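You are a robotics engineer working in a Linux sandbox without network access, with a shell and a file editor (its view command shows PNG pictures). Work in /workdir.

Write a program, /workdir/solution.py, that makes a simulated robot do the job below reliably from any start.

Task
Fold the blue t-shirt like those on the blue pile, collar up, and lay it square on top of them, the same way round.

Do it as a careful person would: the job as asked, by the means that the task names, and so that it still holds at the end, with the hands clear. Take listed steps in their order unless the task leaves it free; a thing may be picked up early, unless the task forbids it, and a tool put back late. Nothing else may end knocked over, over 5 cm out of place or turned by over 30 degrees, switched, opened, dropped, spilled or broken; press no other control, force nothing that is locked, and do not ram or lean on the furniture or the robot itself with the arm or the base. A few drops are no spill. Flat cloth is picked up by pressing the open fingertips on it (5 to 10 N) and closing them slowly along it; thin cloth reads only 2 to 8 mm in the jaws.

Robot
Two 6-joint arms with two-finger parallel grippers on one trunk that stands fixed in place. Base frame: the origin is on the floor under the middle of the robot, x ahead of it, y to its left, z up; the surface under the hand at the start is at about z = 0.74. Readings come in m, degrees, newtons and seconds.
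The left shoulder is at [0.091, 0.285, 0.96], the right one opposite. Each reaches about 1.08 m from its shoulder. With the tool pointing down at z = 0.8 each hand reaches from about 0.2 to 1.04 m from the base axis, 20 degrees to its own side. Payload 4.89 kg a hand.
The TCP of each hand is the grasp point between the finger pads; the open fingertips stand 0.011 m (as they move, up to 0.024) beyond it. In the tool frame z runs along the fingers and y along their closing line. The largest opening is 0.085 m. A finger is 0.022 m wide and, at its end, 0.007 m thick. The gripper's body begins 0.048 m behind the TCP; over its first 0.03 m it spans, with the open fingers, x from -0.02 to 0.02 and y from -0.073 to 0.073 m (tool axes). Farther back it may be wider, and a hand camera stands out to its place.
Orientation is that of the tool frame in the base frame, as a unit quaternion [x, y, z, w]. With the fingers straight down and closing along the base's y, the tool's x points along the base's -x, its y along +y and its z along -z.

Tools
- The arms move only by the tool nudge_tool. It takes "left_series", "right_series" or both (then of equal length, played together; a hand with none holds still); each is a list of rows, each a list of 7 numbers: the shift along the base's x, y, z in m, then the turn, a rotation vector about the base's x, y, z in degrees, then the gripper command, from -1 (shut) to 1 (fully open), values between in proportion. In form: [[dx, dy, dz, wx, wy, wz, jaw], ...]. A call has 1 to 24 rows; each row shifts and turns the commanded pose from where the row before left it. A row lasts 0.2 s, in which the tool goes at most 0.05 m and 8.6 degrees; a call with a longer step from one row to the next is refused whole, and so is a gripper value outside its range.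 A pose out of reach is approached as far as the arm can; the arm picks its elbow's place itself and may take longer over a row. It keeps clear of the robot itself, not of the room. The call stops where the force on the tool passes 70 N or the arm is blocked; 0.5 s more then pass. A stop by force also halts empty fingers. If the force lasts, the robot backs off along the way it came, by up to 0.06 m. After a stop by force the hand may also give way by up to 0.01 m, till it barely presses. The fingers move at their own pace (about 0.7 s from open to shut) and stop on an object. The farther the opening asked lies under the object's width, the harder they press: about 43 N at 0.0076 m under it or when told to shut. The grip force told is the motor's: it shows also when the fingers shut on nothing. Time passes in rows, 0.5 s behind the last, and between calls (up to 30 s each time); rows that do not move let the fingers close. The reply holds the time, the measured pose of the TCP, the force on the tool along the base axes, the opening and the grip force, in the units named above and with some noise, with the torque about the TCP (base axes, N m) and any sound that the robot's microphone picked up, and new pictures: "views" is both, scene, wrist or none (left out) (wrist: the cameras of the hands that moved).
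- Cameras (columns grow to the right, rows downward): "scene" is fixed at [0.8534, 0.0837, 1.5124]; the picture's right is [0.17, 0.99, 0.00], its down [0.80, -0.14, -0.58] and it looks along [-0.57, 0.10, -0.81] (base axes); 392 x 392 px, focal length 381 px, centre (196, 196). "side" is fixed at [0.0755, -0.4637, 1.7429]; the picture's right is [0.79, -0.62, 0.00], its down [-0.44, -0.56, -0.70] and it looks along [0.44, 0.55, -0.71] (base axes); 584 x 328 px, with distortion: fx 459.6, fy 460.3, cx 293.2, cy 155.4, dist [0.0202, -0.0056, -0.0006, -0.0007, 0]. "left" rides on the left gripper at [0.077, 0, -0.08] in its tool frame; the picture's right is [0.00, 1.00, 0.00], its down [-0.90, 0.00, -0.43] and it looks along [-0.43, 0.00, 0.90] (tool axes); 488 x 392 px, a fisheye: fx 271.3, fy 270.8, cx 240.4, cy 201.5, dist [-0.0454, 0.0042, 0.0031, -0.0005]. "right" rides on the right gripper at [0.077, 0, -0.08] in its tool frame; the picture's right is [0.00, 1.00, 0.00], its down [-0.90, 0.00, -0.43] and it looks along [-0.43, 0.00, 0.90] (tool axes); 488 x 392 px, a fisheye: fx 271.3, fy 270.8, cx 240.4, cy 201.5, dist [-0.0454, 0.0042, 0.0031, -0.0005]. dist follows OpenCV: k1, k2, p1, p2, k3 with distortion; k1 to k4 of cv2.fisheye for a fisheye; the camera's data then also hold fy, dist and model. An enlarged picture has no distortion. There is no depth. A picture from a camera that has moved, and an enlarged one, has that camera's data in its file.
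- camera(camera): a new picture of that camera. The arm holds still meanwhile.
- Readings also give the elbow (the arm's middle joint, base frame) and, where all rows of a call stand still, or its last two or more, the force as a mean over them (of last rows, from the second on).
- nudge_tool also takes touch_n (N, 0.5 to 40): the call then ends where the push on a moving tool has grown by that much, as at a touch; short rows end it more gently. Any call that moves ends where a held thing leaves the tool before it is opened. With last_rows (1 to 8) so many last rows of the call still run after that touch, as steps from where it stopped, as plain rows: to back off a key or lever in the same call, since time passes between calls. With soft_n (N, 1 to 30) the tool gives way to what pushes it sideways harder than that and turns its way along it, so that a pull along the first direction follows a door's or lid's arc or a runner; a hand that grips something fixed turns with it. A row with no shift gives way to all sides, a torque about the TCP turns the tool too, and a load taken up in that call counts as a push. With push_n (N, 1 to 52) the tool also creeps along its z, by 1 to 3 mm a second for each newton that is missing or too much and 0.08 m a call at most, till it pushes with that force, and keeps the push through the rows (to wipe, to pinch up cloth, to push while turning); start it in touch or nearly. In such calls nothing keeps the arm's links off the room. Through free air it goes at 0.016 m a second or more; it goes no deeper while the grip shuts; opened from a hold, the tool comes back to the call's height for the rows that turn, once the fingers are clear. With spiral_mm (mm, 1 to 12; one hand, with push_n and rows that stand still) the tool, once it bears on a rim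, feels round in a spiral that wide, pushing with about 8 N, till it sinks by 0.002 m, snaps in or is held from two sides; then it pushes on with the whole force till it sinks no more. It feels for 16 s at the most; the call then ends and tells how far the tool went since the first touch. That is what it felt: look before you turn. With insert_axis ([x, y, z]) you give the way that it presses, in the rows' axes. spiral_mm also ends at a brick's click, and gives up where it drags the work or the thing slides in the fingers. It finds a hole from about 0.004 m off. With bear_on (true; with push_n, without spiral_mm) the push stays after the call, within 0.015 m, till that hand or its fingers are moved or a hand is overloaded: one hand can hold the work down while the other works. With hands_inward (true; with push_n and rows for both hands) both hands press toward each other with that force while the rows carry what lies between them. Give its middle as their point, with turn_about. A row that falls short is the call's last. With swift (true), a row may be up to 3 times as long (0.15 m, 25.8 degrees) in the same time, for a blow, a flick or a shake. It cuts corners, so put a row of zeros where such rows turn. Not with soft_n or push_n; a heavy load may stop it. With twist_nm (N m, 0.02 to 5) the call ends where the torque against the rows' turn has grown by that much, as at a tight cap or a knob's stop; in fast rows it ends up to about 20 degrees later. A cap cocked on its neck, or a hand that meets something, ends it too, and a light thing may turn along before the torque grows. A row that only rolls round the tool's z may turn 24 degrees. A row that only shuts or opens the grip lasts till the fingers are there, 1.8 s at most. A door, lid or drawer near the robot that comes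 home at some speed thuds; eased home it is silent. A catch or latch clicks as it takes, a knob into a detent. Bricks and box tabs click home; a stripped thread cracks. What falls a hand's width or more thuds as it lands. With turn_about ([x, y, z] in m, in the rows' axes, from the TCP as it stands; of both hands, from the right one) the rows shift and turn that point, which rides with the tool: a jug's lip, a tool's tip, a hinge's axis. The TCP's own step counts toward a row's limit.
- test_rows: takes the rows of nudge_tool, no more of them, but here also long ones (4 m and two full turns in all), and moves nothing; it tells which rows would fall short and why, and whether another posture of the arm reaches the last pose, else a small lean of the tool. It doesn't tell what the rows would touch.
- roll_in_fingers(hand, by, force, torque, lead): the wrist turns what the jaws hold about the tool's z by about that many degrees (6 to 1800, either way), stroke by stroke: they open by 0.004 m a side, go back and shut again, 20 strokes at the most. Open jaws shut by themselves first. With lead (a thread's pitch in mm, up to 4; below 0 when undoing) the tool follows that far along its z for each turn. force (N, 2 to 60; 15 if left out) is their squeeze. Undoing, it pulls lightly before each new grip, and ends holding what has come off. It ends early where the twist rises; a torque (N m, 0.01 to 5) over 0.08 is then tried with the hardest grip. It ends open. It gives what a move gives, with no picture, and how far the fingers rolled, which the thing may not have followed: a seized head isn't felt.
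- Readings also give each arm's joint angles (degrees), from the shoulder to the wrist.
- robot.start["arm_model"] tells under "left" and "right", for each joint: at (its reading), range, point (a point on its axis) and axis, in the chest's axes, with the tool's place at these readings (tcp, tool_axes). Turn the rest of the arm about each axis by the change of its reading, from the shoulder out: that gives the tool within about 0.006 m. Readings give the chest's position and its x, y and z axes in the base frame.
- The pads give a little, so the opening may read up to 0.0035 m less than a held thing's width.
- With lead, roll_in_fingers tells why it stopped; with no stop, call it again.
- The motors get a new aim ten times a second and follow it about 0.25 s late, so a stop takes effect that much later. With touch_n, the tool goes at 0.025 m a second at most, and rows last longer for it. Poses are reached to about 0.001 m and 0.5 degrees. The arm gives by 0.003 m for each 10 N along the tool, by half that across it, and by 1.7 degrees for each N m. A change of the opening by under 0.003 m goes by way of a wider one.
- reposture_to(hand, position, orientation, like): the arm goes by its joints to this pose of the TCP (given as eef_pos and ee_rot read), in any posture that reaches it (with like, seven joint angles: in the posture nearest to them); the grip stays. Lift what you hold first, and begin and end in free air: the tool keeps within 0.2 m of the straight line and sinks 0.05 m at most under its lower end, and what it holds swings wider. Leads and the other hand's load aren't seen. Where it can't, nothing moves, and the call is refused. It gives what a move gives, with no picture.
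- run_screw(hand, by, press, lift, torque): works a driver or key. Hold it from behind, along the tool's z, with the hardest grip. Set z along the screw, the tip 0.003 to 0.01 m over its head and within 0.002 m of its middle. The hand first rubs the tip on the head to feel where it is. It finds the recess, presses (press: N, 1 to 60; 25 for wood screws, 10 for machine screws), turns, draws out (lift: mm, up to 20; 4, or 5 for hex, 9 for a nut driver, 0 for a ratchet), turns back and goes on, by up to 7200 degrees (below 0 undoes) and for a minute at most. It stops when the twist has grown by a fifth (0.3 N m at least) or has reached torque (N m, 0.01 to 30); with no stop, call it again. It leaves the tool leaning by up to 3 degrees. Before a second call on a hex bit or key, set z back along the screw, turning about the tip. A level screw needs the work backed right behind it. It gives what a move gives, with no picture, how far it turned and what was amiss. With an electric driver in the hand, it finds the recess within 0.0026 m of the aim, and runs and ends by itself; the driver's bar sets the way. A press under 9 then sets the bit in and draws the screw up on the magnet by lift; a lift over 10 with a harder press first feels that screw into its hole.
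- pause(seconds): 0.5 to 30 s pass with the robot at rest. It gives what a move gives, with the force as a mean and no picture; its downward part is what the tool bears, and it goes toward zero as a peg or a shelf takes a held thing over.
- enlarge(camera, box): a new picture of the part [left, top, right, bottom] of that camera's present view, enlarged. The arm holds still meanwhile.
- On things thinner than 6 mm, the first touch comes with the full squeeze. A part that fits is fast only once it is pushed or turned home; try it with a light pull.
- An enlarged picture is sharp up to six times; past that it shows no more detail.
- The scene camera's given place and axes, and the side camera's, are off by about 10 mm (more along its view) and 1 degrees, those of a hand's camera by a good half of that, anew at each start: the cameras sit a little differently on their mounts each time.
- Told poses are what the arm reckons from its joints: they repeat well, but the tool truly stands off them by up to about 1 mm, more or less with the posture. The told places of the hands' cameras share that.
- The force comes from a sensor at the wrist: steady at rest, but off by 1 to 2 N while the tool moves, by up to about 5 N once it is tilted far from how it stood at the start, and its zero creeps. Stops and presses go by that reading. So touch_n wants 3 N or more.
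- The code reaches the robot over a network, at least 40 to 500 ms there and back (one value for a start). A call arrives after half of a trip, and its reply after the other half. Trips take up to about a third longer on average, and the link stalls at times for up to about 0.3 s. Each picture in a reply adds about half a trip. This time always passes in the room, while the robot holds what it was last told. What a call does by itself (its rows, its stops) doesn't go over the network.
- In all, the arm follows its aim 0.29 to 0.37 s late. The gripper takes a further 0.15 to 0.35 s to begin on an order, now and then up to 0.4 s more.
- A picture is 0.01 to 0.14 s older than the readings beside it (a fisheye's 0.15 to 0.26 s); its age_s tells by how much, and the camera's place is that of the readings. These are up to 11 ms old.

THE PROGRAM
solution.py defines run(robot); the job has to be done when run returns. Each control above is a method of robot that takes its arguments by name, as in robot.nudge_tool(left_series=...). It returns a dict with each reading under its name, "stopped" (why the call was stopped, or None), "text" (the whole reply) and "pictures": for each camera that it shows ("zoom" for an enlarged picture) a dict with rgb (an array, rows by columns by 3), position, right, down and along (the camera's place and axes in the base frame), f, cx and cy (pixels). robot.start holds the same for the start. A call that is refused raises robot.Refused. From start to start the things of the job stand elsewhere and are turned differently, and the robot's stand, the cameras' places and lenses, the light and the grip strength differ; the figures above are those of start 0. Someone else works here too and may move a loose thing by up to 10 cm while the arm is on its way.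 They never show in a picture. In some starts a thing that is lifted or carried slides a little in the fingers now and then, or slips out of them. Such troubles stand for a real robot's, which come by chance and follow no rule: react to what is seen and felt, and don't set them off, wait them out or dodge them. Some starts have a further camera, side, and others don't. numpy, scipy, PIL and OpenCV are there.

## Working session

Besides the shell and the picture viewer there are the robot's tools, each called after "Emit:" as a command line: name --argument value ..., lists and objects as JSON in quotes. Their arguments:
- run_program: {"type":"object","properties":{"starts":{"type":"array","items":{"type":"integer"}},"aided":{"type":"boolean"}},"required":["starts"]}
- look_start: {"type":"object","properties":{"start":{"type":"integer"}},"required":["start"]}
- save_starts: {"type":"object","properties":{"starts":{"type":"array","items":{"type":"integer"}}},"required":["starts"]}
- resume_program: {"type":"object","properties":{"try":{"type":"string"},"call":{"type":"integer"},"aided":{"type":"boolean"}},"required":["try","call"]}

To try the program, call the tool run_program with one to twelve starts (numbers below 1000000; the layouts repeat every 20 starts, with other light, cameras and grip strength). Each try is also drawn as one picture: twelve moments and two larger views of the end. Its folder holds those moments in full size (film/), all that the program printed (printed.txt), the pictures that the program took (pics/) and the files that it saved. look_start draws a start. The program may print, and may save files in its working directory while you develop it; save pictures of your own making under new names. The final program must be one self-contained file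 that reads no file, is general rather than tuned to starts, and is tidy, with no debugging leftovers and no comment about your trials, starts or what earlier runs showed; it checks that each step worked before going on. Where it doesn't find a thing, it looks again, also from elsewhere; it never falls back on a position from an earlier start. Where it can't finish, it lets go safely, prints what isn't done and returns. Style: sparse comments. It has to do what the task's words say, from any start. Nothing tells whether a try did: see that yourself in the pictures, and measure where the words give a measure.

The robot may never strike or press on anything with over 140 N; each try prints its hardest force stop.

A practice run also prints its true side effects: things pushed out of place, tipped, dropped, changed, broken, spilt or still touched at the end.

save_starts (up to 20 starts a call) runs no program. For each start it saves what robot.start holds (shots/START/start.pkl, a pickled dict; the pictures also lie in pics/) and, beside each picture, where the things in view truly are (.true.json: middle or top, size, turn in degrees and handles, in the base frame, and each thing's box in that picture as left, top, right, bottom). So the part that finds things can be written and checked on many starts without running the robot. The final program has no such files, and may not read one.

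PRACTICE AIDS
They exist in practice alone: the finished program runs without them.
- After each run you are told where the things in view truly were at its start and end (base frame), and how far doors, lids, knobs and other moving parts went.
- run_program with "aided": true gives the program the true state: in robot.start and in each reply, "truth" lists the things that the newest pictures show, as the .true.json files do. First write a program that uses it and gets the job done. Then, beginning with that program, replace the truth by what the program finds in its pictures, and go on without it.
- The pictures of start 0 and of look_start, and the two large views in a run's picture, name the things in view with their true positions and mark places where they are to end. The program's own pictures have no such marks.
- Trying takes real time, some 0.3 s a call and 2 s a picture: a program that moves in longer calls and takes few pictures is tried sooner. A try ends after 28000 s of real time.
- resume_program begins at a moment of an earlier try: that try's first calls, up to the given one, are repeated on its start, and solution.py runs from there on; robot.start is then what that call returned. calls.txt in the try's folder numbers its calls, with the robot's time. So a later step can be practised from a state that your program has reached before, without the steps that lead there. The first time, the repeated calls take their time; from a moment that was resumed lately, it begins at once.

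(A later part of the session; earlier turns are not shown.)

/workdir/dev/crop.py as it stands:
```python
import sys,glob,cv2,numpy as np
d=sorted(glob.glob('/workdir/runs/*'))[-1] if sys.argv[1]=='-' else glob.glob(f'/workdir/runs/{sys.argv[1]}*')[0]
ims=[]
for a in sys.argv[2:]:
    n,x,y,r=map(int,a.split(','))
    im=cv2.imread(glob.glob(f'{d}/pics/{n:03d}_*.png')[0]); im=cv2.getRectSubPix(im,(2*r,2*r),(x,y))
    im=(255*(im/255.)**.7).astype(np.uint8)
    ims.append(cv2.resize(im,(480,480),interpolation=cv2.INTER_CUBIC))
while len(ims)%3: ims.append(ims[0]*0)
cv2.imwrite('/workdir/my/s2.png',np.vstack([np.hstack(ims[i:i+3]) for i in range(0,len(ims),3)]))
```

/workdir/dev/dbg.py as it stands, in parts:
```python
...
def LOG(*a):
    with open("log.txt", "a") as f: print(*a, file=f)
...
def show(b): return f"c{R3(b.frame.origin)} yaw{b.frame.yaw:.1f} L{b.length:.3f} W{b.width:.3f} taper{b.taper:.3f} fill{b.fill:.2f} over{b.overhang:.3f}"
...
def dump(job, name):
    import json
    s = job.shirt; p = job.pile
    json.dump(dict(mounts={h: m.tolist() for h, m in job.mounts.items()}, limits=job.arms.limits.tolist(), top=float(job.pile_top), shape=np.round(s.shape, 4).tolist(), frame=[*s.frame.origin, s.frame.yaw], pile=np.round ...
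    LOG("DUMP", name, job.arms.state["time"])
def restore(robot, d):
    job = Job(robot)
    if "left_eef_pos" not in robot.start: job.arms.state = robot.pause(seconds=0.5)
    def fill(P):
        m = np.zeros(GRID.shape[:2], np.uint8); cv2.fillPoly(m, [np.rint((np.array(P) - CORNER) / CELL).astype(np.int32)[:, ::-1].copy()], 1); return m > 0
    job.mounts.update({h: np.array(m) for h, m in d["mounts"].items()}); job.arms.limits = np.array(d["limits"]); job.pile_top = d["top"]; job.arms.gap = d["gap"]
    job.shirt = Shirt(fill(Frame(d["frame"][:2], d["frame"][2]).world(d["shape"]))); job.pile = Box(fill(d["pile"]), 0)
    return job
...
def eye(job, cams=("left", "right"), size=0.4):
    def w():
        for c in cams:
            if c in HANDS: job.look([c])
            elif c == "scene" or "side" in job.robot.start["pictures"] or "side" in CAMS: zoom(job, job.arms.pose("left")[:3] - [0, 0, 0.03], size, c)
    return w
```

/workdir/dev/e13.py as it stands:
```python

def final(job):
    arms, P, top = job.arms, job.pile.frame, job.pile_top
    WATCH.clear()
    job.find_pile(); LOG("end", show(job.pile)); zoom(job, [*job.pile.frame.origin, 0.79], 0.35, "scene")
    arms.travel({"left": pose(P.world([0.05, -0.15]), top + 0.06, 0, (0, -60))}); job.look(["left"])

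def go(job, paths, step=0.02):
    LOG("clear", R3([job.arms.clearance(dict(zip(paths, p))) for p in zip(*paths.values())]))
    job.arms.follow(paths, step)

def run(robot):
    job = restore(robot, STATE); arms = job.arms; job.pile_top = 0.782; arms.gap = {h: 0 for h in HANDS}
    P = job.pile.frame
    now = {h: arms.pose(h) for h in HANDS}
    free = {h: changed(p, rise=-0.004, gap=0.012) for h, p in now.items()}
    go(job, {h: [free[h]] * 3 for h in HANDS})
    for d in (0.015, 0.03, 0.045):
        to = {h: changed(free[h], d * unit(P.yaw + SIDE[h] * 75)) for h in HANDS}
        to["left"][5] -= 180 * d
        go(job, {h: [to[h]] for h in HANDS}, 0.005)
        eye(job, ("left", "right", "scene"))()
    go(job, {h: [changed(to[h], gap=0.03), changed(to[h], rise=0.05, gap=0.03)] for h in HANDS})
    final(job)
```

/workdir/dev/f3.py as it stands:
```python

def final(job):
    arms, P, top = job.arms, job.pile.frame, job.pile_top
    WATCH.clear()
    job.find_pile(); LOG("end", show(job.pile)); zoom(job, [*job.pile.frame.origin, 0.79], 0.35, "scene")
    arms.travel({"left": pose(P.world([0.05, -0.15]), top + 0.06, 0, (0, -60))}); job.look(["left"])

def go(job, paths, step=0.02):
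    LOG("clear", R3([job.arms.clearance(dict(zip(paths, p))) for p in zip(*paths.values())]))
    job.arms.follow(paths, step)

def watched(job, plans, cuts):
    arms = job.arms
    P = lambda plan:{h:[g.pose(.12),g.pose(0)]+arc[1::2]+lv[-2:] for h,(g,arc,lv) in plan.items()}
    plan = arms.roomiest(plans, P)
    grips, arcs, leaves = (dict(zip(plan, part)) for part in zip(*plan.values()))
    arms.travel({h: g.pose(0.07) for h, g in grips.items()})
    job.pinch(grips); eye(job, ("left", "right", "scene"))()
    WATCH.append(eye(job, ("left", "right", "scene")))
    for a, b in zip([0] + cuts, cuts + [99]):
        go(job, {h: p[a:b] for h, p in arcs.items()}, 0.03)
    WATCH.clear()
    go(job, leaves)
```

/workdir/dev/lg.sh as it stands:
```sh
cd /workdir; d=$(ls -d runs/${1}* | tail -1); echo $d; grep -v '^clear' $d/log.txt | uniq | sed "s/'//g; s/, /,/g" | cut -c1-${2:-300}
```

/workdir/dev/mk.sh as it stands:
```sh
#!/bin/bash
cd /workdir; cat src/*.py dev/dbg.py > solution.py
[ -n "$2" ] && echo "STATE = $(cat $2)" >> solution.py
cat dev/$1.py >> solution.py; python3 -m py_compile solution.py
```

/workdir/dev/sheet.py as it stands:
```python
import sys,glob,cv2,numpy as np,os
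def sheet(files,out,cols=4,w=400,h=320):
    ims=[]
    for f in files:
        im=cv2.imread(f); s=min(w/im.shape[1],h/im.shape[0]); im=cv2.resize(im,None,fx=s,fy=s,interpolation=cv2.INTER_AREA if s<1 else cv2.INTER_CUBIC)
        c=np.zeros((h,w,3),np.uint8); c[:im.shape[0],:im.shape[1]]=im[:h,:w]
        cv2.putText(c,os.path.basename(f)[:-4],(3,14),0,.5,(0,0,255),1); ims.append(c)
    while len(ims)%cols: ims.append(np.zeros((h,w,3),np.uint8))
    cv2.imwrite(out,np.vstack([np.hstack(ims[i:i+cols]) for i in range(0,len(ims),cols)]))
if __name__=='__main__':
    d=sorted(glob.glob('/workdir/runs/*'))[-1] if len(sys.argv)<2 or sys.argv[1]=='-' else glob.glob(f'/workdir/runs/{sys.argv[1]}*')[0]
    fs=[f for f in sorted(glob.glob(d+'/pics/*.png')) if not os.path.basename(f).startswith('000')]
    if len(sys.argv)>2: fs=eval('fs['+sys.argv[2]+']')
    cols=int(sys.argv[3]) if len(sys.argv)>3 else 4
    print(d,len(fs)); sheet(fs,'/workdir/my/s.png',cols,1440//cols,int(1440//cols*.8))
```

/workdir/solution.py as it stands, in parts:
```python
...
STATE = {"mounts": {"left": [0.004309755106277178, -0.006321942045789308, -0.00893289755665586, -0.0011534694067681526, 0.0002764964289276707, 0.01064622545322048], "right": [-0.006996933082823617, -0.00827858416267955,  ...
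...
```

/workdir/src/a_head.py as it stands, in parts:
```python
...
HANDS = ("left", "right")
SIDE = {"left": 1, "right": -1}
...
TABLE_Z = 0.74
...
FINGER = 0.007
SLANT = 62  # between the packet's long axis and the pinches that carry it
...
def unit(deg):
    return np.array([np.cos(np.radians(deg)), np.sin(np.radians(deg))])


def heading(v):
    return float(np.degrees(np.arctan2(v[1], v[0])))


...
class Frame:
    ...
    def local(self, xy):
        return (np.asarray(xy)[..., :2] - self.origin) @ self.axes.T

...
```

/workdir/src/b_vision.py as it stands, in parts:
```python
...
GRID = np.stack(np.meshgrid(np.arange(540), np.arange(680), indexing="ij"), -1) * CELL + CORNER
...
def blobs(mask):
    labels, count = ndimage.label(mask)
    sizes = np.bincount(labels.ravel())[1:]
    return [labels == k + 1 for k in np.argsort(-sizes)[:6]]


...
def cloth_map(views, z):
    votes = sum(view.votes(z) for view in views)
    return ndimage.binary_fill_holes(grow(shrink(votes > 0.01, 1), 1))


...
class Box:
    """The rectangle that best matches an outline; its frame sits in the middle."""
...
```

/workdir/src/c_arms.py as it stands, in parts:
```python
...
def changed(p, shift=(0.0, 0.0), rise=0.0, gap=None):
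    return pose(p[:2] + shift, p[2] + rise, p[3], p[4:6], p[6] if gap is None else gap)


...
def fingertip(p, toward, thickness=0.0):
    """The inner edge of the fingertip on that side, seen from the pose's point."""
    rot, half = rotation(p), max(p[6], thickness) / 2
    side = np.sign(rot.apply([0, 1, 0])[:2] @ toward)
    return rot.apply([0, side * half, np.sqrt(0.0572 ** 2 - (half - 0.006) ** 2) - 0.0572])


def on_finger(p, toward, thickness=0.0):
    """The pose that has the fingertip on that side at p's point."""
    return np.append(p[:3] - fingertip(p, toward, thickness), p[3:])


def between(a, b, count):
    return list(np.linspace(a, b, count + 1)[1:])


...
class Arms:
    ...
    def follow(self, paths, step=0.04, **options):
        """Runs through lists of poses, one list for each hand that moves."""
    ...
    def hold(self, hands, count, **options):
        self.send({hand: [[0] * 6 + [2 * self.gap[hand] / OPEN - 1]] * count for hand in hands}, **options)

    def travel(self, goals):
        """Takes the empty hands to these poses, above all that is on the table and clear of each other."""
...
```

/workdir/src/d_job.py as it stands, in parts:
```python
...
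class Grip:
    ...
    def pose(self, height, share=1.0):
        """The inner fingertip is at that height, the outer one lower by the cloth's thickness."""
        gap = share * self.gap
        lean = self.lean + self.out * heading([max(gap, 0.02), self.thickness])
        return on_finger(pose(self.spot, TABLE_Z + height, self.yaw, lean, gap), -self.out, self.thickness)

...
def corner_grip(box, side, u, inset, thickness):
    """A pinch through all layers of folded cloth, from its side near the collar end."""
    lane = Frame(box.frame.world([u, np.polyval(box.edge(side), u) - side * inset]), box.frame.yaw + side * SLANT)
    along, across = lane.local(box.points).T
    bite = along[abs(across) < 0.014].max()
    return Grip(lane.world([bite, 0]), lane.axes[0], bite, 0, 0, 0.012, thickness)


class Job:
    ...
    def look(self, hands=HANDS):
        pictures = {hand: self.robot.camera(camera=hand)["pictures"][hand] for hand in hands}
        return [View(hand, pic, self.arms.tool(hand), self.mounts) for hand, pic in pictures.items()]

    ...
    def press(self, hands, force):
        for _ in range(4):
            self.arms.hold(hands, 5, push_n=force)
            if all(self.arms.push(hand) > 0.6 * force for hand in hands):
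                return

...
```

View /workdir/my/s2.png

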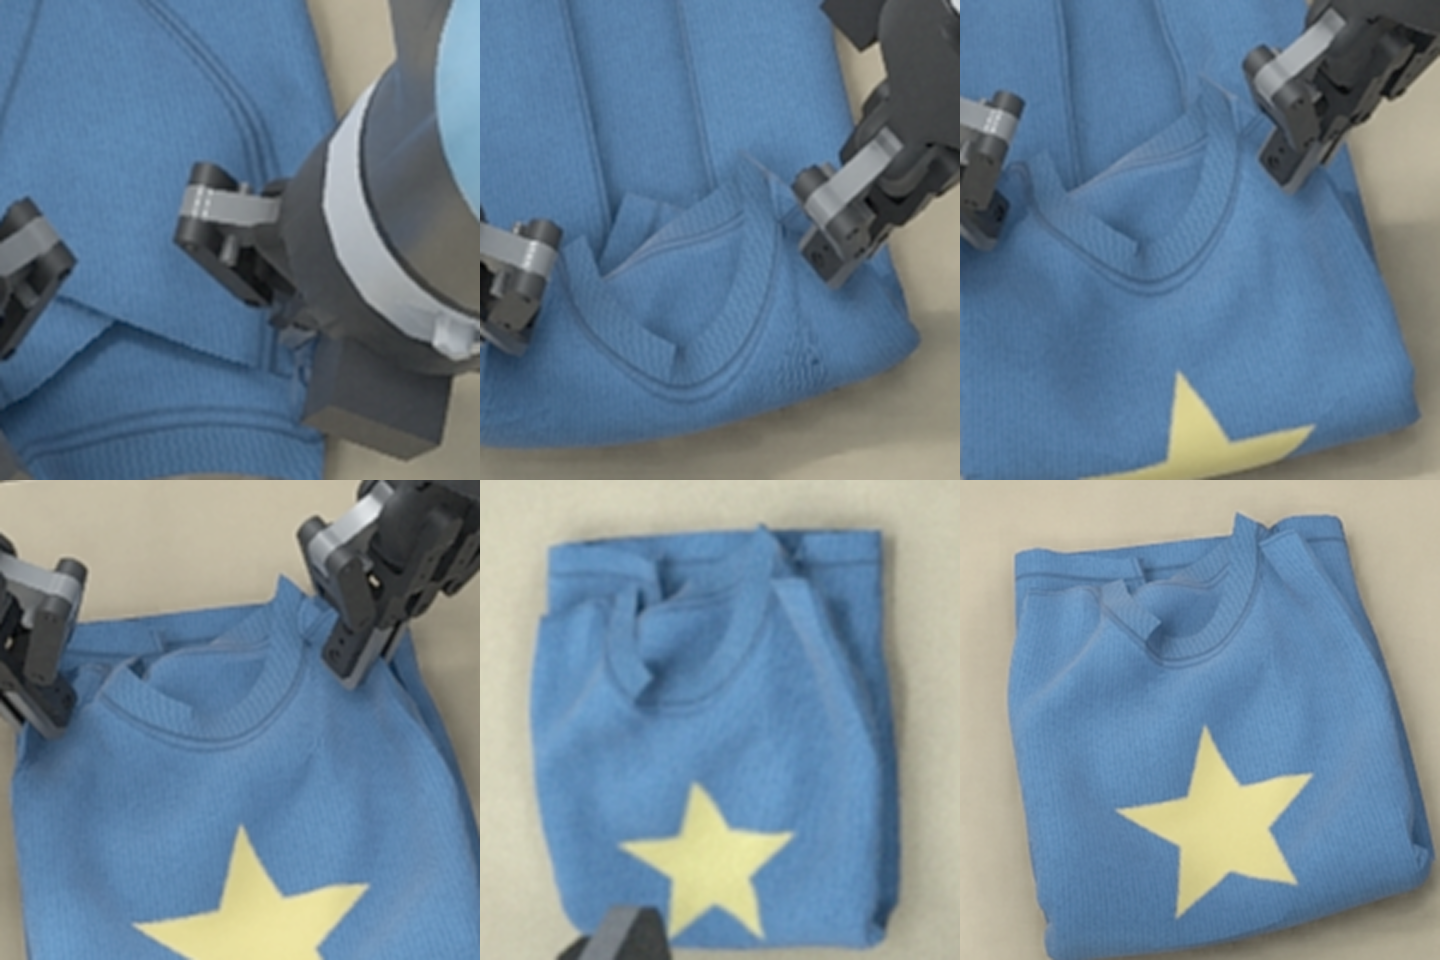

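```bash
cd /workdir && ls dev; for r in 006 007 008 009 010; do grep -h "^\[" runs/${r}_start0/log.txt 2>/dev/null | tail -12 | cut -c1-150 | sed "s/^/$r /"; done | head -50; grep -l -i "scoop" dev/*.py
```

```text
base.py
big.py
crop.py
d_job_flipcarry.py
dbg.py
e1.py
e10.py
e11.py
e12.py
e13.py
e14.py
e2.py
e3.py
e4.py
e5.py
e6.py
e7.py
e8.py
e9.py
f1.py
f2.py
f3.py
geo.py
kin.py
lay.py
layouts.json
lg.sh
mk.sh
pick.py
sheet.py
t1.py
t2.py
t3.py
t4.py
t5.py
t6.py
t7.py
t8.py
tf.py
tv.py
007 [95.5|69]  l: tip[0.5949, 0.1631, 0.7777] F[0.2, -2.1, -1.3] g0.085 0.1 
007 [97.5|81]  l: tip[0.5946, 0.1236, 0.7796] F[-1.8, 2.0, 1.3] g0.0854 0.9 
007 [100.0|96]  r: tip[0.5068, 0.1523, 0.768] F[1.5, 2.5, -0.5] g0.0066 22.4 
007 [104.3|125]  l: tip[0.595, 0.1538, 0.7659] F[0.1, -2.1, -0.8] g0.0082 41.9 
007 [106.2|138] jaws r: tip[0.5069, 0.1524, 0.7677] F[1.4, 2.9, -1.5] g0.0296 0.0 
007 [110.2|163]  r: tip[0.3803, -0.0496, 0.9004] F[0.1, 0.3, -0.5] g0.0846 0.0 
007 [113.2|186]  l: tip[0.5946, 0.1033, 0.9753] F[-0.6, -0.4, -0.3] g0.0074 41.4 
007 [119.3|225]  l: tip[0.4974, 0.5807, 0.9104] F[-0.2, -1.1, -0.4] g0.0074 41.2 
007 [123.3|253]  l: tip[0.4969, 0.4548, 0.8001] F[0.1, 0.9, 0.8] g0.0074 41.0 
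007 [125.7|269] jaws l: tip[0.4968, 0.4548, 0.8006] F[-0.5, 1.2, 1.9] g0.0296 0.0 
007 [127.5|279] shift l: tip[0.4969, 0.3854, 0.8002] F[0.1, 1.5, 1.6] g0.0296 0.0 
007 [130.3|290] go l: tip[0.4996, 0.4697, 0.98] F[-1.2, -1.1, -0.3] g0.085 0.1 
008 [2.3|2] n7 l:[0.419, 0.34, 1.12][0, 8, -3] F0.2 g85.0/0 r:[0.42, -0.12, 1.12][0, 8, -5] F0.2 g85.0/0 
008 [7.1|8] n13 l:[0.56, 0.271, 1.04][-75, 0, 0] F0.2 g85.0/0 r:[0.561, -0.12, 1.04][75, 0, 0] F-0.4 g85.0/0 
008 [12.2|12] n14 l:[0.62, 0.22, 1.0][0, 25, -12] F-0.1 g85.0/0 r:[0.62, -0.04, 1.0][0, 25, -12] F2.1 g85.0/0 
008 [18.4|19] n10 l:[0.513, 0.516, 0.972][0, 18, -5] F0.9 g85.0/0 r:[0.45, -0.18, 1.02][0, 0, 0] F-1.1 g85.0/0 
008 [24.8|23] n20 l:[0.649, -0.111, 0.81][6, 0, -2] F0.0 g47.2/0 r:[0.323, -0.013, 0.81][-36, -1, -1] F-0.7 g52.3/0 
008 [26.2|24] n2 r:[0.322, -0.013, 0.747][-36, -1, -1] F-0.3 g52.3/0 l:[0.649, -0.111, 0.747][6, 0, -2] F0.9 g47.2/0 
008 [28.3|29] n5P r:[0.322, -0.014, 0.738][-36, -1, -2] F2.6 g52.3/1 l:[0.649, -0.111, 0.739][6, 0, -2] F8.4 g47.6/1 
008 [30.3|37] n5P r:[0.322, -0.013, 0.738][-36, -1, -2] F7.2 g52.6/2 l:[0.649, -0.111, 0.739][6, 0, -2] F6.6 g47.6/1 
008 [32.8|46] n7P r:[0.337, 0.008, 0.742][-36, -1, -1] F7.5 g2.7/16 l:[0.647, -0.088, 0.743][6, 0, -2] F6.4 g2.3/39 
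008 [37.8|69] n14 r:[0.338, 0.085, 0.761][34, -25, 37] F0.4 g2.7/16 l:[0.65, 0.171, 0.761][-8, 6, 44] F-1.1 g2.3/39 
008 [40.8|83] n4 r:[0.347, 0.072, 0.777][34, -25, 37] F-0.5 g40.6/0 l:[0.648, 0.154, 0.777][-8, 6, 45] F-1.2 g40.6/0 
008 [43.2|91] n5 r:[0.341, 0.082, 0.78][34, -25, 37] F0.6 g40.6/0 l:[0.65, 0.168, 0.781][-8, 6, 45] F-0.3 g40.6/0  right hand out of reach, approached as 
009 [30.3|53] n7P r:[0.336, 0.008, 0.742][-36, -1, -2] F5.1 g2.7/8 l:[0.647, -0.088, 0.743][7, 0, -2] F6.3 g2.7/27 
009 [35.5|84] n14 r:[0.339, 0.084, 0.762][34, -17, 26] F-0.2 g2.7/7 l:[0.65, 0.17, 0.761][-9, 7, 44] F-0.4 g2.7/26 
009 [38.5|101] n4 r:[0.348, 0.07, 0.772][34, -18, 26] F-1.2 g40.6/0 l:[0.648, 0.154, 0.777][-9, 7, 44] F-1.2 g40.6/0 
009 [41.7|116] n5 r:[0.326, 0.103, 0.823][34, -18, 26] F-1.0 g40.6/0 l:[0.654, 0.193, 0.827][-9, 7, 44] F-1.4 g40.6/0 
009 [44.7|118] n10 l:[0.52, 0.252, 1.08][0, 8, 0] F0.2 g84.6/0 r:[0.521, 0.022, 1.08][0, 8, 0] F-0.3 g85.0/0 
009 [50.3|123] n13 l:[0.617, 0.355, 0.811][29, -1, 1] F0.9 g34.3/0 r:[0.342, 0.292, 0.81][-1, 0, 2] F0.0 g40.2/0 
009 [51.8|125] n2 r:[0.343, 0.291, 0.747][-1, 0, 2] F-0.2 g40.2/0 l:[0.617, 0.354, 0.747][30, -1, 2] F0.5 g34.3/0 
009 [53.8|131] n5P r:[0.343, 0.291, 0.739][-1, 0, 2] F8.2 g40.6/1 l:[0.618, 0.354, 0.741][30, -1, 2] F7.5 g34.7/1 
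009 [56.2|145] n7P r:[0.343, 0.273, 0.742][-1, 0, 2] F6.4 g2.7/43 l:[0.626, 0.339, 0.743][30, -1, 2] F5.2 g3.1/43 
009 [61.5|182] n14 r:[0.34, 0.183, 0.76][-1, -1, -45] F1.0 g2.7/43 l:[0.621, 0.105, 0.762][-32, -24, -38] F0.9 g2.7/43 
009 [64.5|201] n4 r:[0.341, 0.2, 0.777][-1, -1, -45] F0.0 g40.6/0 l:[0.63, 0.118, 0.778][-32, -24, -38] F0.8 g39.8/0 
009 [67.1|215] n5 r:[0.34, 0.17, 0.785][-1, -1, -45] F0.7 g40.6/0 l:[0.619, 0.102, 0.781][-32, -24, -38] F0.5 g39.8/0  left hand out of reach, approached 
010 [100.1|442] n13 r:[0.498, 0.153, 0.751][92, -47, -2] F1.0 g6.2/19 
010 [103.7|489] n4 r:[0.513, 0.153, 0.817][92, -42, -2] F-2.3 g5.9/18 l:[0.58, 0.22, 0.778][2, -2, 58] F-0.9 g85.0/0 
010 [107.6|532] n6 l:[0.583, 0.14, 0.778][2, -2, 58] F-0.9 g85.0/0 
010 [111.0|572] n3 r:[0.5, 0.152, 0.765][92, -47, -2] F-1.4 g5.9/19 
010 [115.2|625] n7 l:[0.581, 0.17, 0.765][2, -2, 58] F-1.0 g7.4/31 
010 [120.2|688] n11 r:[0.46, 0.151, 0.835][92, -45, -2] F-2.1 g49.5/0 
010 [125.3|747] n11 r:[0.473, -0.119, 0.9][90, 0, -55] F1.1 g84.6/0 
010 [130.6|807] n12 l:[0.583, 0.12, 0.975][2, 0, 0] F-0.9 g7.4/30 
010 [137.9|902] n23 l:[0.49, 0.577, 0.906][3, 1, -28] F0.3 g7.4/30 
010 [142.8|960] n10 l:[0.496, 0.456, 0.801][3, 3, -65] F0.1 g7.4/30 
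010 [147.6|995] n10 l:[0.498, 0.388, 0.818][3, 3, -65] F-0.5 g44.9/0 
010 [154.2|1003] n19 l:[0.515, 0.484, 0.975][0, 18, -5] F-0.2 g85.0/0 r:[0.451, -0.18, 1.02][0, 0, 0] F-1.6 g84.6/0 
```

```bash
cd /workdir && cat dev/f3.py > dev/e15.py; cat >> dev/e15.py <<'E'

def run(robot):
    job = restore(robot, STATE); arms = job.arms; job.pile_top = 0.782
    m = cloth_map(job.look(), TABLE_Z + 0.012)
    packet = Box([b for b in blobs(m) if GRID[b][:, 1].mean() < 0.25][0], 180); LOG(show(packet))
    F = packet.frame; u = F.local(packet.points)[:, 0].max() - 0.06
    grips = {h: corner_grip(packet, -SIDE[h], u, 0.044, 0.006) for h in HANDS}
    for h, g in grips.items(): g.yaw -= 180 * SIDE[h]
    arms.travel({h: g.pose(0.07) for h, g in grips.items()})
    arms.follow({h: [g.pose(0.016)] for h, g in grips.items()})
    job.press(grips, 6.5)
    see = eye(job, ("left", "right", "scene"))
    arms.follow({h: [g.pose(arms.pose(h)[2] - g.pose(0)[2], s) for s in np.linspace(1, 0.015 / g.gap, 6)[[1, 2, 3, 4, 5, 5]]] for h, g in grips.items()}, push_n=6.5)
    see()
    tips = {h: arms.pose(h)[:3] + fingertip(arms.pose(h), g.out) for h, g in grips.items()}
    def under(h, turn, lean, gap):
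        g = grips[h]; out = unit(heading(g.out) + turn)
        return on_finger(pose(tips[h], TABLE_Z + 0.002 + FINGER * unit(lean)[1], g.yaw + turn, lean * out, gap), out, 0.007)
    go(job, {h: [under(h, 0, a, gp) for a, gp in ((28, 0.02), (36, 0.024), (44, 0.028), (52, 0.032))] for h in HANDS}); see()
    go(job, {"left": [under("left", t, 50, 0.032) for t in range(7, 64, 7)]}); see()
    go(job, {h: [under(h, 63 * (h == "left"), 50, gp) for gp in (0.02, 0.01, 0, 0)] for h in HANDS}); see()
    dump(job, "s5")
    go(job, {h: [changed(arms.pose(h), (0.01, 0), 0.05)] for h in HANDS}); see()
E
bash dev/mk.sh e15 runs/014_start0/s4.json
```

```text
(no output)
```

Emit:
resume_program --try "runs/014_start0" --call 48 --aided true

```text
start 0: the program ran to its end; ended at 151 s after 27 calls; force stops 0; side effects: kid tee is still touched; picture: runs/020_start0/film.png
truly, at the start (base frame, m): blue t-shirt middle [0.548, 0.139, 0.742], its own corners (two of the hem, then the upper outer ends) [[0.314, -0.024, 0.742], [0.319, 0.309, 0.742], [0.666, 0.39, 0.743], [0.659, -0.115, 0.743]], the middle of its top edge [0.751, 0.136, 0.742], 100% lying open; folded blue t-shirt middle [0.497, 0.495, 0.771], turned -88.0 degrees; folded blue t-shirt middle [0.507, 0.5, 0.75], turned -91.0 degrees; white order tray middle [0.5, -0.285, 0.76], turned -90.0 degrees
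truly, at the end (base frame, m): blue t-shirt middle [0.604, 0.132, 0.769], its own corners (two of the hem, then the upper outer ends) [[0.523, 0.158, 0.807], [0.515, 0.103, 0.795], [0.579, 0.186, 0.778], [0.586, 0.093, 0.766]], the middle of its top edge [0.498, 0.137, 0.783], 23% lying open; folded blue t-shirt middle [0.497, 0.495, 0.771], turned -88.0 degrees; folded blue t-shirt middle [0.507, 0.5, 0.75], turned -91.0 degrees; white order tray middle [0.5, -0.285, 0.76], turned -90.0 degrees
```

```bash
cd /workdir && bash dev/lg.sh; python3 dev/sheet.py - 2: 4
```

```text
runs/020_start0
   TRUTH {corners: [[0.49,0.051,0.748],[0.692,0.045,0.753],[0.71,0.206,0.763],[0.505,0.23,0.748]],top_z: 0.781,own_corners: [[0.51,0.178,0.747],[0.505,0.098,0.746],[0.582,0.188,0.755],[0.588,0.094,0.753]],lies_open: 0.27,neck: [0.489,0.142,0.742]}
c[0.598,0.132] yaw176.3 L0.221 W0.176 taper0.005 fill0.99 over0.009
[123.4|6] n24 l:[0.529,0.21,0.86][-156,-2,5] F0.2 g67.1/0 r:[0.518,0.064,0.86][148,-3,-4] F0.2 g65.9/0 
[124.8|7] n2 l:[0.529,0.209,0.8][-156,-2,5] F-0.1 g67.1/0 r:[0.518,0.064,0.801][148,-3,-4] F-1.0 g65.9/0 
[126.3|10] n2 l:[0.529,0.21,0.746][-156,-2,5] F0.9 g67.1/0 r:[0.518,0.063,0.746][148,-3,-5] F0.0 g65.9/0 
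[128.3|19] n5P l:[0.529,0.211,0.738][-156,-2,5] F4.6 g67.5/1 r:[0.519,0.064,0.737][148,-3,-5] F6.1 g66.7/2 
[130.5|33] n6P l:[0.539,0.187,0.746][-156,-7,15] F4.6 g13.7/3 r:[0.532,0.084,0.745][148,-9,-14] F6.7 g15.6/3 
   TRUTH {corners: [[0.477,0.089,0.749],[0.69,0.045,0.754],[0.707,0.206,0.765],[0.488,0.179,0.749]],top_z: 0.784,own_corners: [[0.51,0.166,0.748],[0.507,0.102,0.745],[0.58,0.188,0.752],[0.586,0.093,0.753]],lies_open: 0.24,neck: [0.491,0.14,0.742]}
[135.6|69] n8 l:[0.539,0.184,0.758][-156,-21,47] F2.0 g32.4/0 r:[0.533,0.086,0.757][148,-27,-44] F2.8 g32.4/0 
   TRUTH {corners: [[0.478,0.087,0.746],[0.691,0.044,0.753],[0.708,0.206,0.764],[0.513,0.206,0.769]],top_z: 0.781,own_corners: [[0.51,0.163,0.748],[0.508,0.105,0.747],[0.581,0.187,0.755],[0.588,0.093,0.754]],lies_open: 0.25,neck: [0.492,0.139,0.742]}
[142.0|99] n18 l:[0.548,0.193,0.758][-92,-50,2] F-0.4 g32.4/1 
   TRUTH {corners: [[0.478,0.087,0.746],[0.691,0.044,0.753],[0.708,0.206,0.764],[0.515,0.208,0.779]],top_z: 0.782,own_corners: [[0.513,0.163,0.751],[0.508,0.105,0.747],[0.581,0.187,0.755],[0.588,0.093,0.754]],lies_open: 0.25,neck: [0.493,0.141,0.742]}
[145.6|117] n4 l:[0.538,0.192,0.751][-93,-50,2] F2.3 g6.6/29 r:[0.53,0.081,0.75][149,-26,-43] F3.0 g7.0/43 
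   TRUTH {corners: [[0.479,0.088,0.748],[0.69,0.047,0.755],[0.699,0.21,0.766],[0.513,0.214,0.775]],top_z: 0.782,own_corners: [[0.513,0.158,0.757],[0.507,0.104,0.746],[0.574,0.186,0.752],[0.586,0.091,0.753]],lies_open: 0.24,neck: [0.492,0.138,0.742]}
DUMP s5 145.6
[149.0|138] n3 l:[0.548,0.193,0.8][-93,-50,2] F-1.4 g6.6/28 r:[0.539,0.081,0.8][149,-26,-43] F-0.5 g6.6/43 
   TRUTH {corners: [[0.488,0.089,0.803],[0.692,0.048,0.761],[0.703,0.209,0.759],[0.523,0.214,0.824]],top_z: 0.825,own_corners: [[0.523,0.158,0.807],[0.515,0.103,0.795],[0.579,0.186,0.778],[0.586,0.093,0.767]],lies_open: 0.23,neck: [0.498,0.137,0.783]}
   TRUTH {corners: [[0.488,0.089,0.802],[0.692,0.048,0.761],[0.703,0.209,0.759],[0.523,0.214,0.824]],top_z: 0.825,own_corners: [[0.523,0.158,0.807],[0.515,0.103,0.795],[0.579,0.186,0.778],[0.586,0.093,0.766]],lies_open: 0.23,neck: [0.498,0.137,0.783]}
/workdir/runs/020_start0 16
```

View /workdir/my/s.png

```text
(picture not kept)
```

```bash
cd /workdir && python3 dev/crop.py 020 79,245,290,100 84,245,290,100 89,245,290,100 80,245,290,100 85,245,290,100 100,130,190,90
```

```text
(no output)
```

View /workdir/my/s2.png

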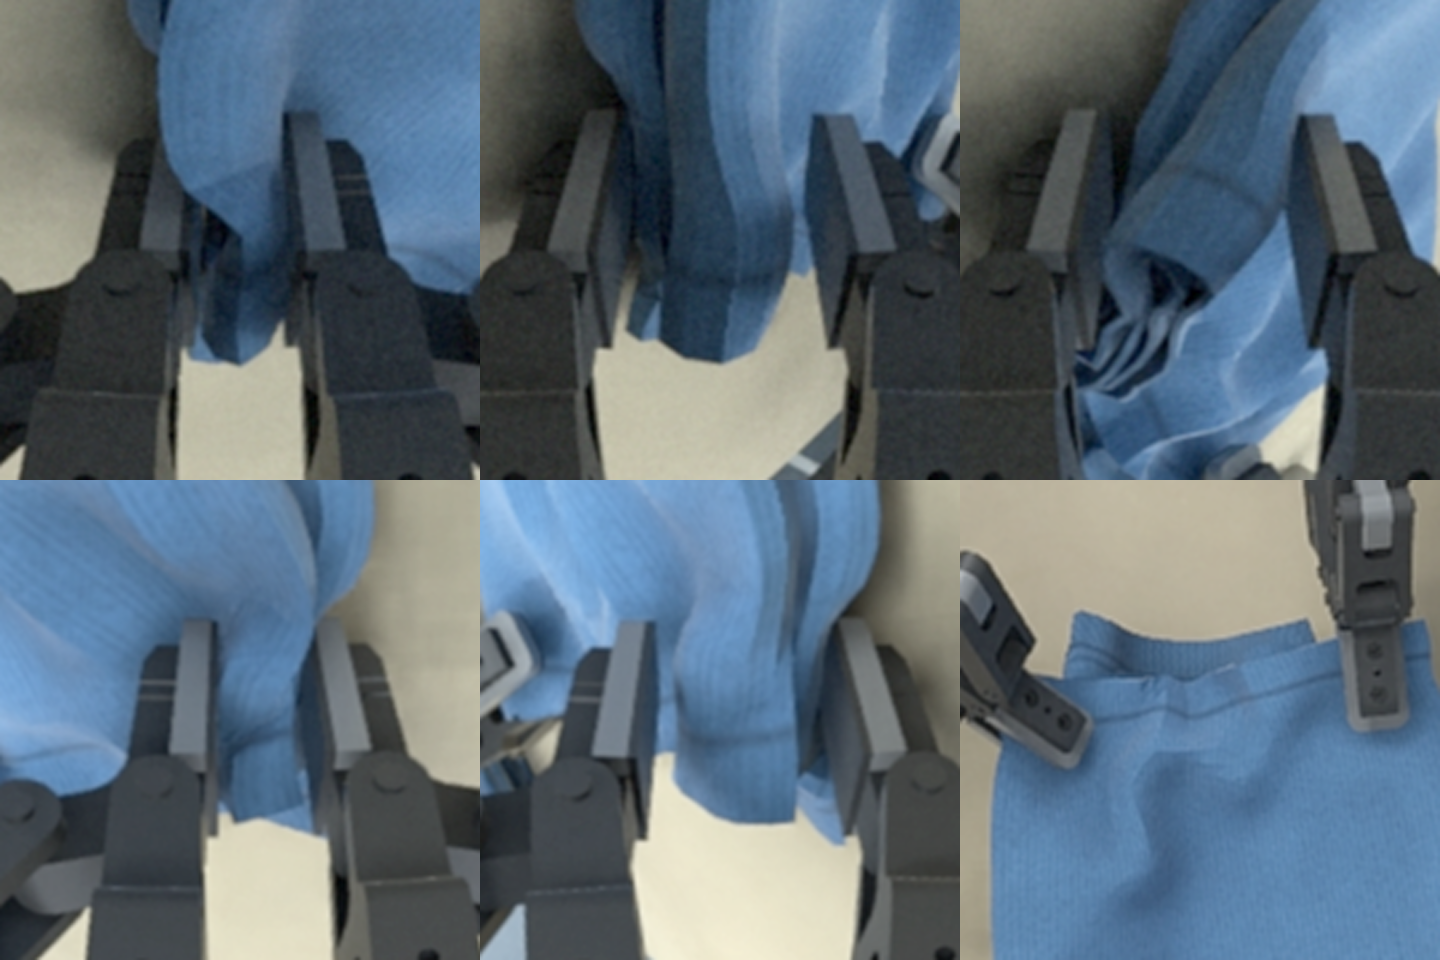

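```bash
cd /workdir && cat dev/f3.py > dev/e13.py; cat >> dev/e13.py <<'E'

def run(robot):
    job = restore(robot, STATE); arms = job.arms; job.pile_top = 0.782; arms.gap = {h: 0 for h in HANDS}
    P = job.pile.frame
    now = {h: arms.pose(h) for h in HANDS}
    def tension():
        return (arms.state["right_wrist_force"][1] - arms.state["left_wrist_force"][1]) / 2
    arms.hold(HANDS, 2); t0 = tension()
    for d in (0.004, 0.008, 0.012, 0.016, 0.02):
        to = {h: changed(now[h], d * unit(P.yaw + SIDE[h] * 90)) for h in HANDS}
        go(job, {h: [to[h]] * 3 for h in HANDS}, 0.005)
        LOG("d", d, "tension", tension() - t0, arms.state["left_wrist_force"], arms.state["right_wrist_force"])
        eye(job, ("left", "scene"), 0.25)()
        if tension() - t0 > 12: break
    paths = {}
    for hand, last in to.items():
        away = unit(P.yaw + SIDE[hand] * SLANT)
        free = on_finger(changed(last, rise=-0.003, gap=0.035), last[4:6])
        clear = changed(free, 0.035 * away, 0.004)
        clear[5] -= 8 * (hand == "left")
        paths[hand] = between(last, free, 3) + [free, clear, changed(clear, rise=0.05)]
    go(job, paths)
    final(job)
E
bash dev/mk.sh e13 runs/014_start0/s4.json
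```

```text
(no output)
```

Emit:
resume_program --try "runs/017_start0" --call 70 --aided true

```text
start 0: the program ran to its end; ended at 186 s after 23 calls; force stops 0; side effects: none; picture: runs/021_start0/film.png
truly, at the start (base frame, m): blue t-shirt middle [0.548, 0.139, 0.742], its own corners (two of the hem, then the upper outer ends) [[0.314, -0.024, 0.742], [0.319, 0.309, 0.742], [0.666, 0.39, 0.743], [0.659, -0.115, 0.743]], the middle of its top edge [0.751, 0.136, 0.742], 100% lying open; folded blue t-shirt middle [0.497, 0.495, 0.771], turned -88.0 degrees; folded blue t-shirt middle [0.507, 0.5, 0.75], turned -91.0 degrees; white order tray middle [0.5, -0.285, 0.76], turned -90.0 degrees
truly, at the end (base frame, m): blue t-shirt middle [0.499, 0.506, 0.795], its own corners (two of the hem, then the upper outer ends) [[0.598, 0.54, 0.795], [0.601, 0.482, 0.793], [0.516, 0.551, 0.792], [0.503, 0.461, 0.795]], the middle of its top edge [0.605, 0.507, 0.79], 25% lying open; folded blue t-shirt middle [0.498, 0.495, 0.771], turned -88.0 degrees; folded blue t-shirt middle [0.507, 0.5, 0.75], turned -91.0 degrees; white order tray middle [0.5, -0.285, 0.76], turned -90.0 degrees
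```

```bash
cd /workdir && bash dev/lg.sh; python3 dev/sheet.py - 0: 4
```

```text
runs/021_start0
[158.1|35] n2 l:[0.567,0.553,0.806][-25,10,0] F0.7 g6.6/23 r:[0.573,0.443,0.806][31,20,-43] F2.3 g6.6/28 
[159.8|50] n3 l:[0.568,0.557,0.805][-25,10,0] F1.0 g6.6/23 r:[0.573,0.439,0.807][31,20,-43] F1.5 g6.6/28 
d 0.004 tension 2.45 [-0.8,-4.6,1.0] [3.8,3.4,1.5]
   TRUTH {corners: [[0.413,0.415,0.788],[0.585,0.414,0.83],[0.613,0.53,0.802],[0.408,0.59,0.796]],top_z: 0.837,own_corners: [[0.597,0.527,0.8],[0.6,0.464,0.807],[0.51,0.552,0.791],[0.494,0.462,0.795]],lies_open: 0.24,neck: [0.604,0.505,0.807]}
[163.1|83] n3 l:[0.567,0.56,0.806][-25,11,0] F0.2 g6.6/24 r:[0.573,0.435,0.806][31,20,-43] F1.7 g7.0/28 
d 0.008 tension 4.55 [-0.8,-6.5,0.2] [3.7,5.7,1.7]
   TRUTH {corners: [[0.413,0.415,0.788],[0.585,0.41,0.829],[0.612,0.533,0.802],[0.408,0.59,0.795]],top_z: 0.837,own_corners: [[0.596,0.53,0.8],[0.6,0.461,0.808],[0.511,0.551,0.791],[0.494,0.46,0.796]],lies_open: 0.24,neck: [0.603,0.504,0.808]}
[166.1|115] n4 l:[0.567,0.564,0.806][-25,10,0] F-0.2 g7.0/25 r:[0.573,0.431,0.807][31,20,-43] F1.4 g7.0/28 
d 0.012 tension 7.000000000000001 [0.1,-8.6,-0.2] [2.8,8.5,1.4]
   TRUTH {corners: [[0.413,0.414,0.788],[0.585,0.407,0.83],[0.613,0.537,0.804],[0.408,0.589,0.796]],top_z: 0.837,own_corners: [[0.596,0.533,0.801],[0.6,0.458,0.81],[0.514,0.55,0.791],[0.498,0.458,0.797]],lies_open: 0.24,neck: [0.604,0.504,0.809]}
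[169.2|143] n4 l:[0.566,0.567,0.805][-25,10,0] F0.4 g7.4/26 r:[0.573,0.428,0.806][31,20,-43] F1.2 g7.0/29 
d 0.016 tension 10.8 [-0.2,-12.8,0.4] [2.8,11.9,1.2]
   TRUTH {corners: [[0.409,0.588,0.797],[0.413,0.414,0.788],[0.585,0.403,0.829],[0.612,0.541,0.805]],top_z: 0.836,own_corners: [[0.595,0.536,0.802],[0.6,0.454,0.809],[0.516,0.548,0.792],[0.5,0.456,0.797]],lies_open: 0.24,neck: [0.605,0.501,0.802]}
[172.2|172] n4 l:[0.567,0.571,0.806][-25,10,0] F1.1 g8.2/28 r:[0.574,0.424,0.807][31,20,-43] F0.7 g7.0/29 
d 0.02 tension 15.0 [1.0,-16.6,1.1] [2.8,16.5,0.7]
   TRUTH {corners: [[0.409,0.587,0.798],[0.413,0.414,0.787],[0.585,0.399,0.83],[0.612,0.544,0.807]],top_z: 0.837,own_corners: [[0.595,0.538,0.803],[0.601,0.451,0.811],[0.519,0.546,0.792],[0.504,0.455,0.798]],lies_open: 0.25,neck: [0.606,0.501,0.8]}
[176.2|200] n9 l:[0.573,0.594,0.857][-25,10,-9] F0.0 g34.7/0 r:[0.588,0.398,0.869][31,20,-42] F2.2 g35.1/0 
[181.0|203] n18 l:[0.514,0.484,0.982][0,18,-5] F0.6 g85.0/0 r:[0.45,-0.18,1.02][0,0,0] F-0.9 g85.0/0 
   TRUTH {corners: [[0.405,0.588,0.793],[0.415,0.413,0.788],[0.608,0.426,0.789],[0.598,0.599,0.791]],top_z: 0.819,own_corners: [[0.598,0.54,0.795],[0.601,0.482,0.793],[0.516,0.551,0.792],[0.503,0.461,0.795]],lies_open: 0.25,neck: [0.605,0.507,0.79]}
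end c[0.505,0.507] yaw0.9 L0.232 W0.198 taper-0.007 fill0.97 over0.011
[185.5|206] n11 l:[0.551,0.347,0.843][0,0,-60] F0.0 g85.0/0 r:[0.45,-0.18,1.02][0,0,0] F-0.3 g85.0/0 
   TRUTH {corners: [[0.405,0.588,0.793],[0.415,0.413,0.788],[0.608,0.426,0.789],[0.598,0.599,0.791]],top_z: 0.819,own_corners: [[0.598,0.54,0.795],[0.601,0.482,0.793],[0.516,0.551,0.792],[0.503,0.461,0.795]],lies_open: 0.25,neck: [0.605,0.507,0.79]}
/workdir/runs/021_start0 14
```

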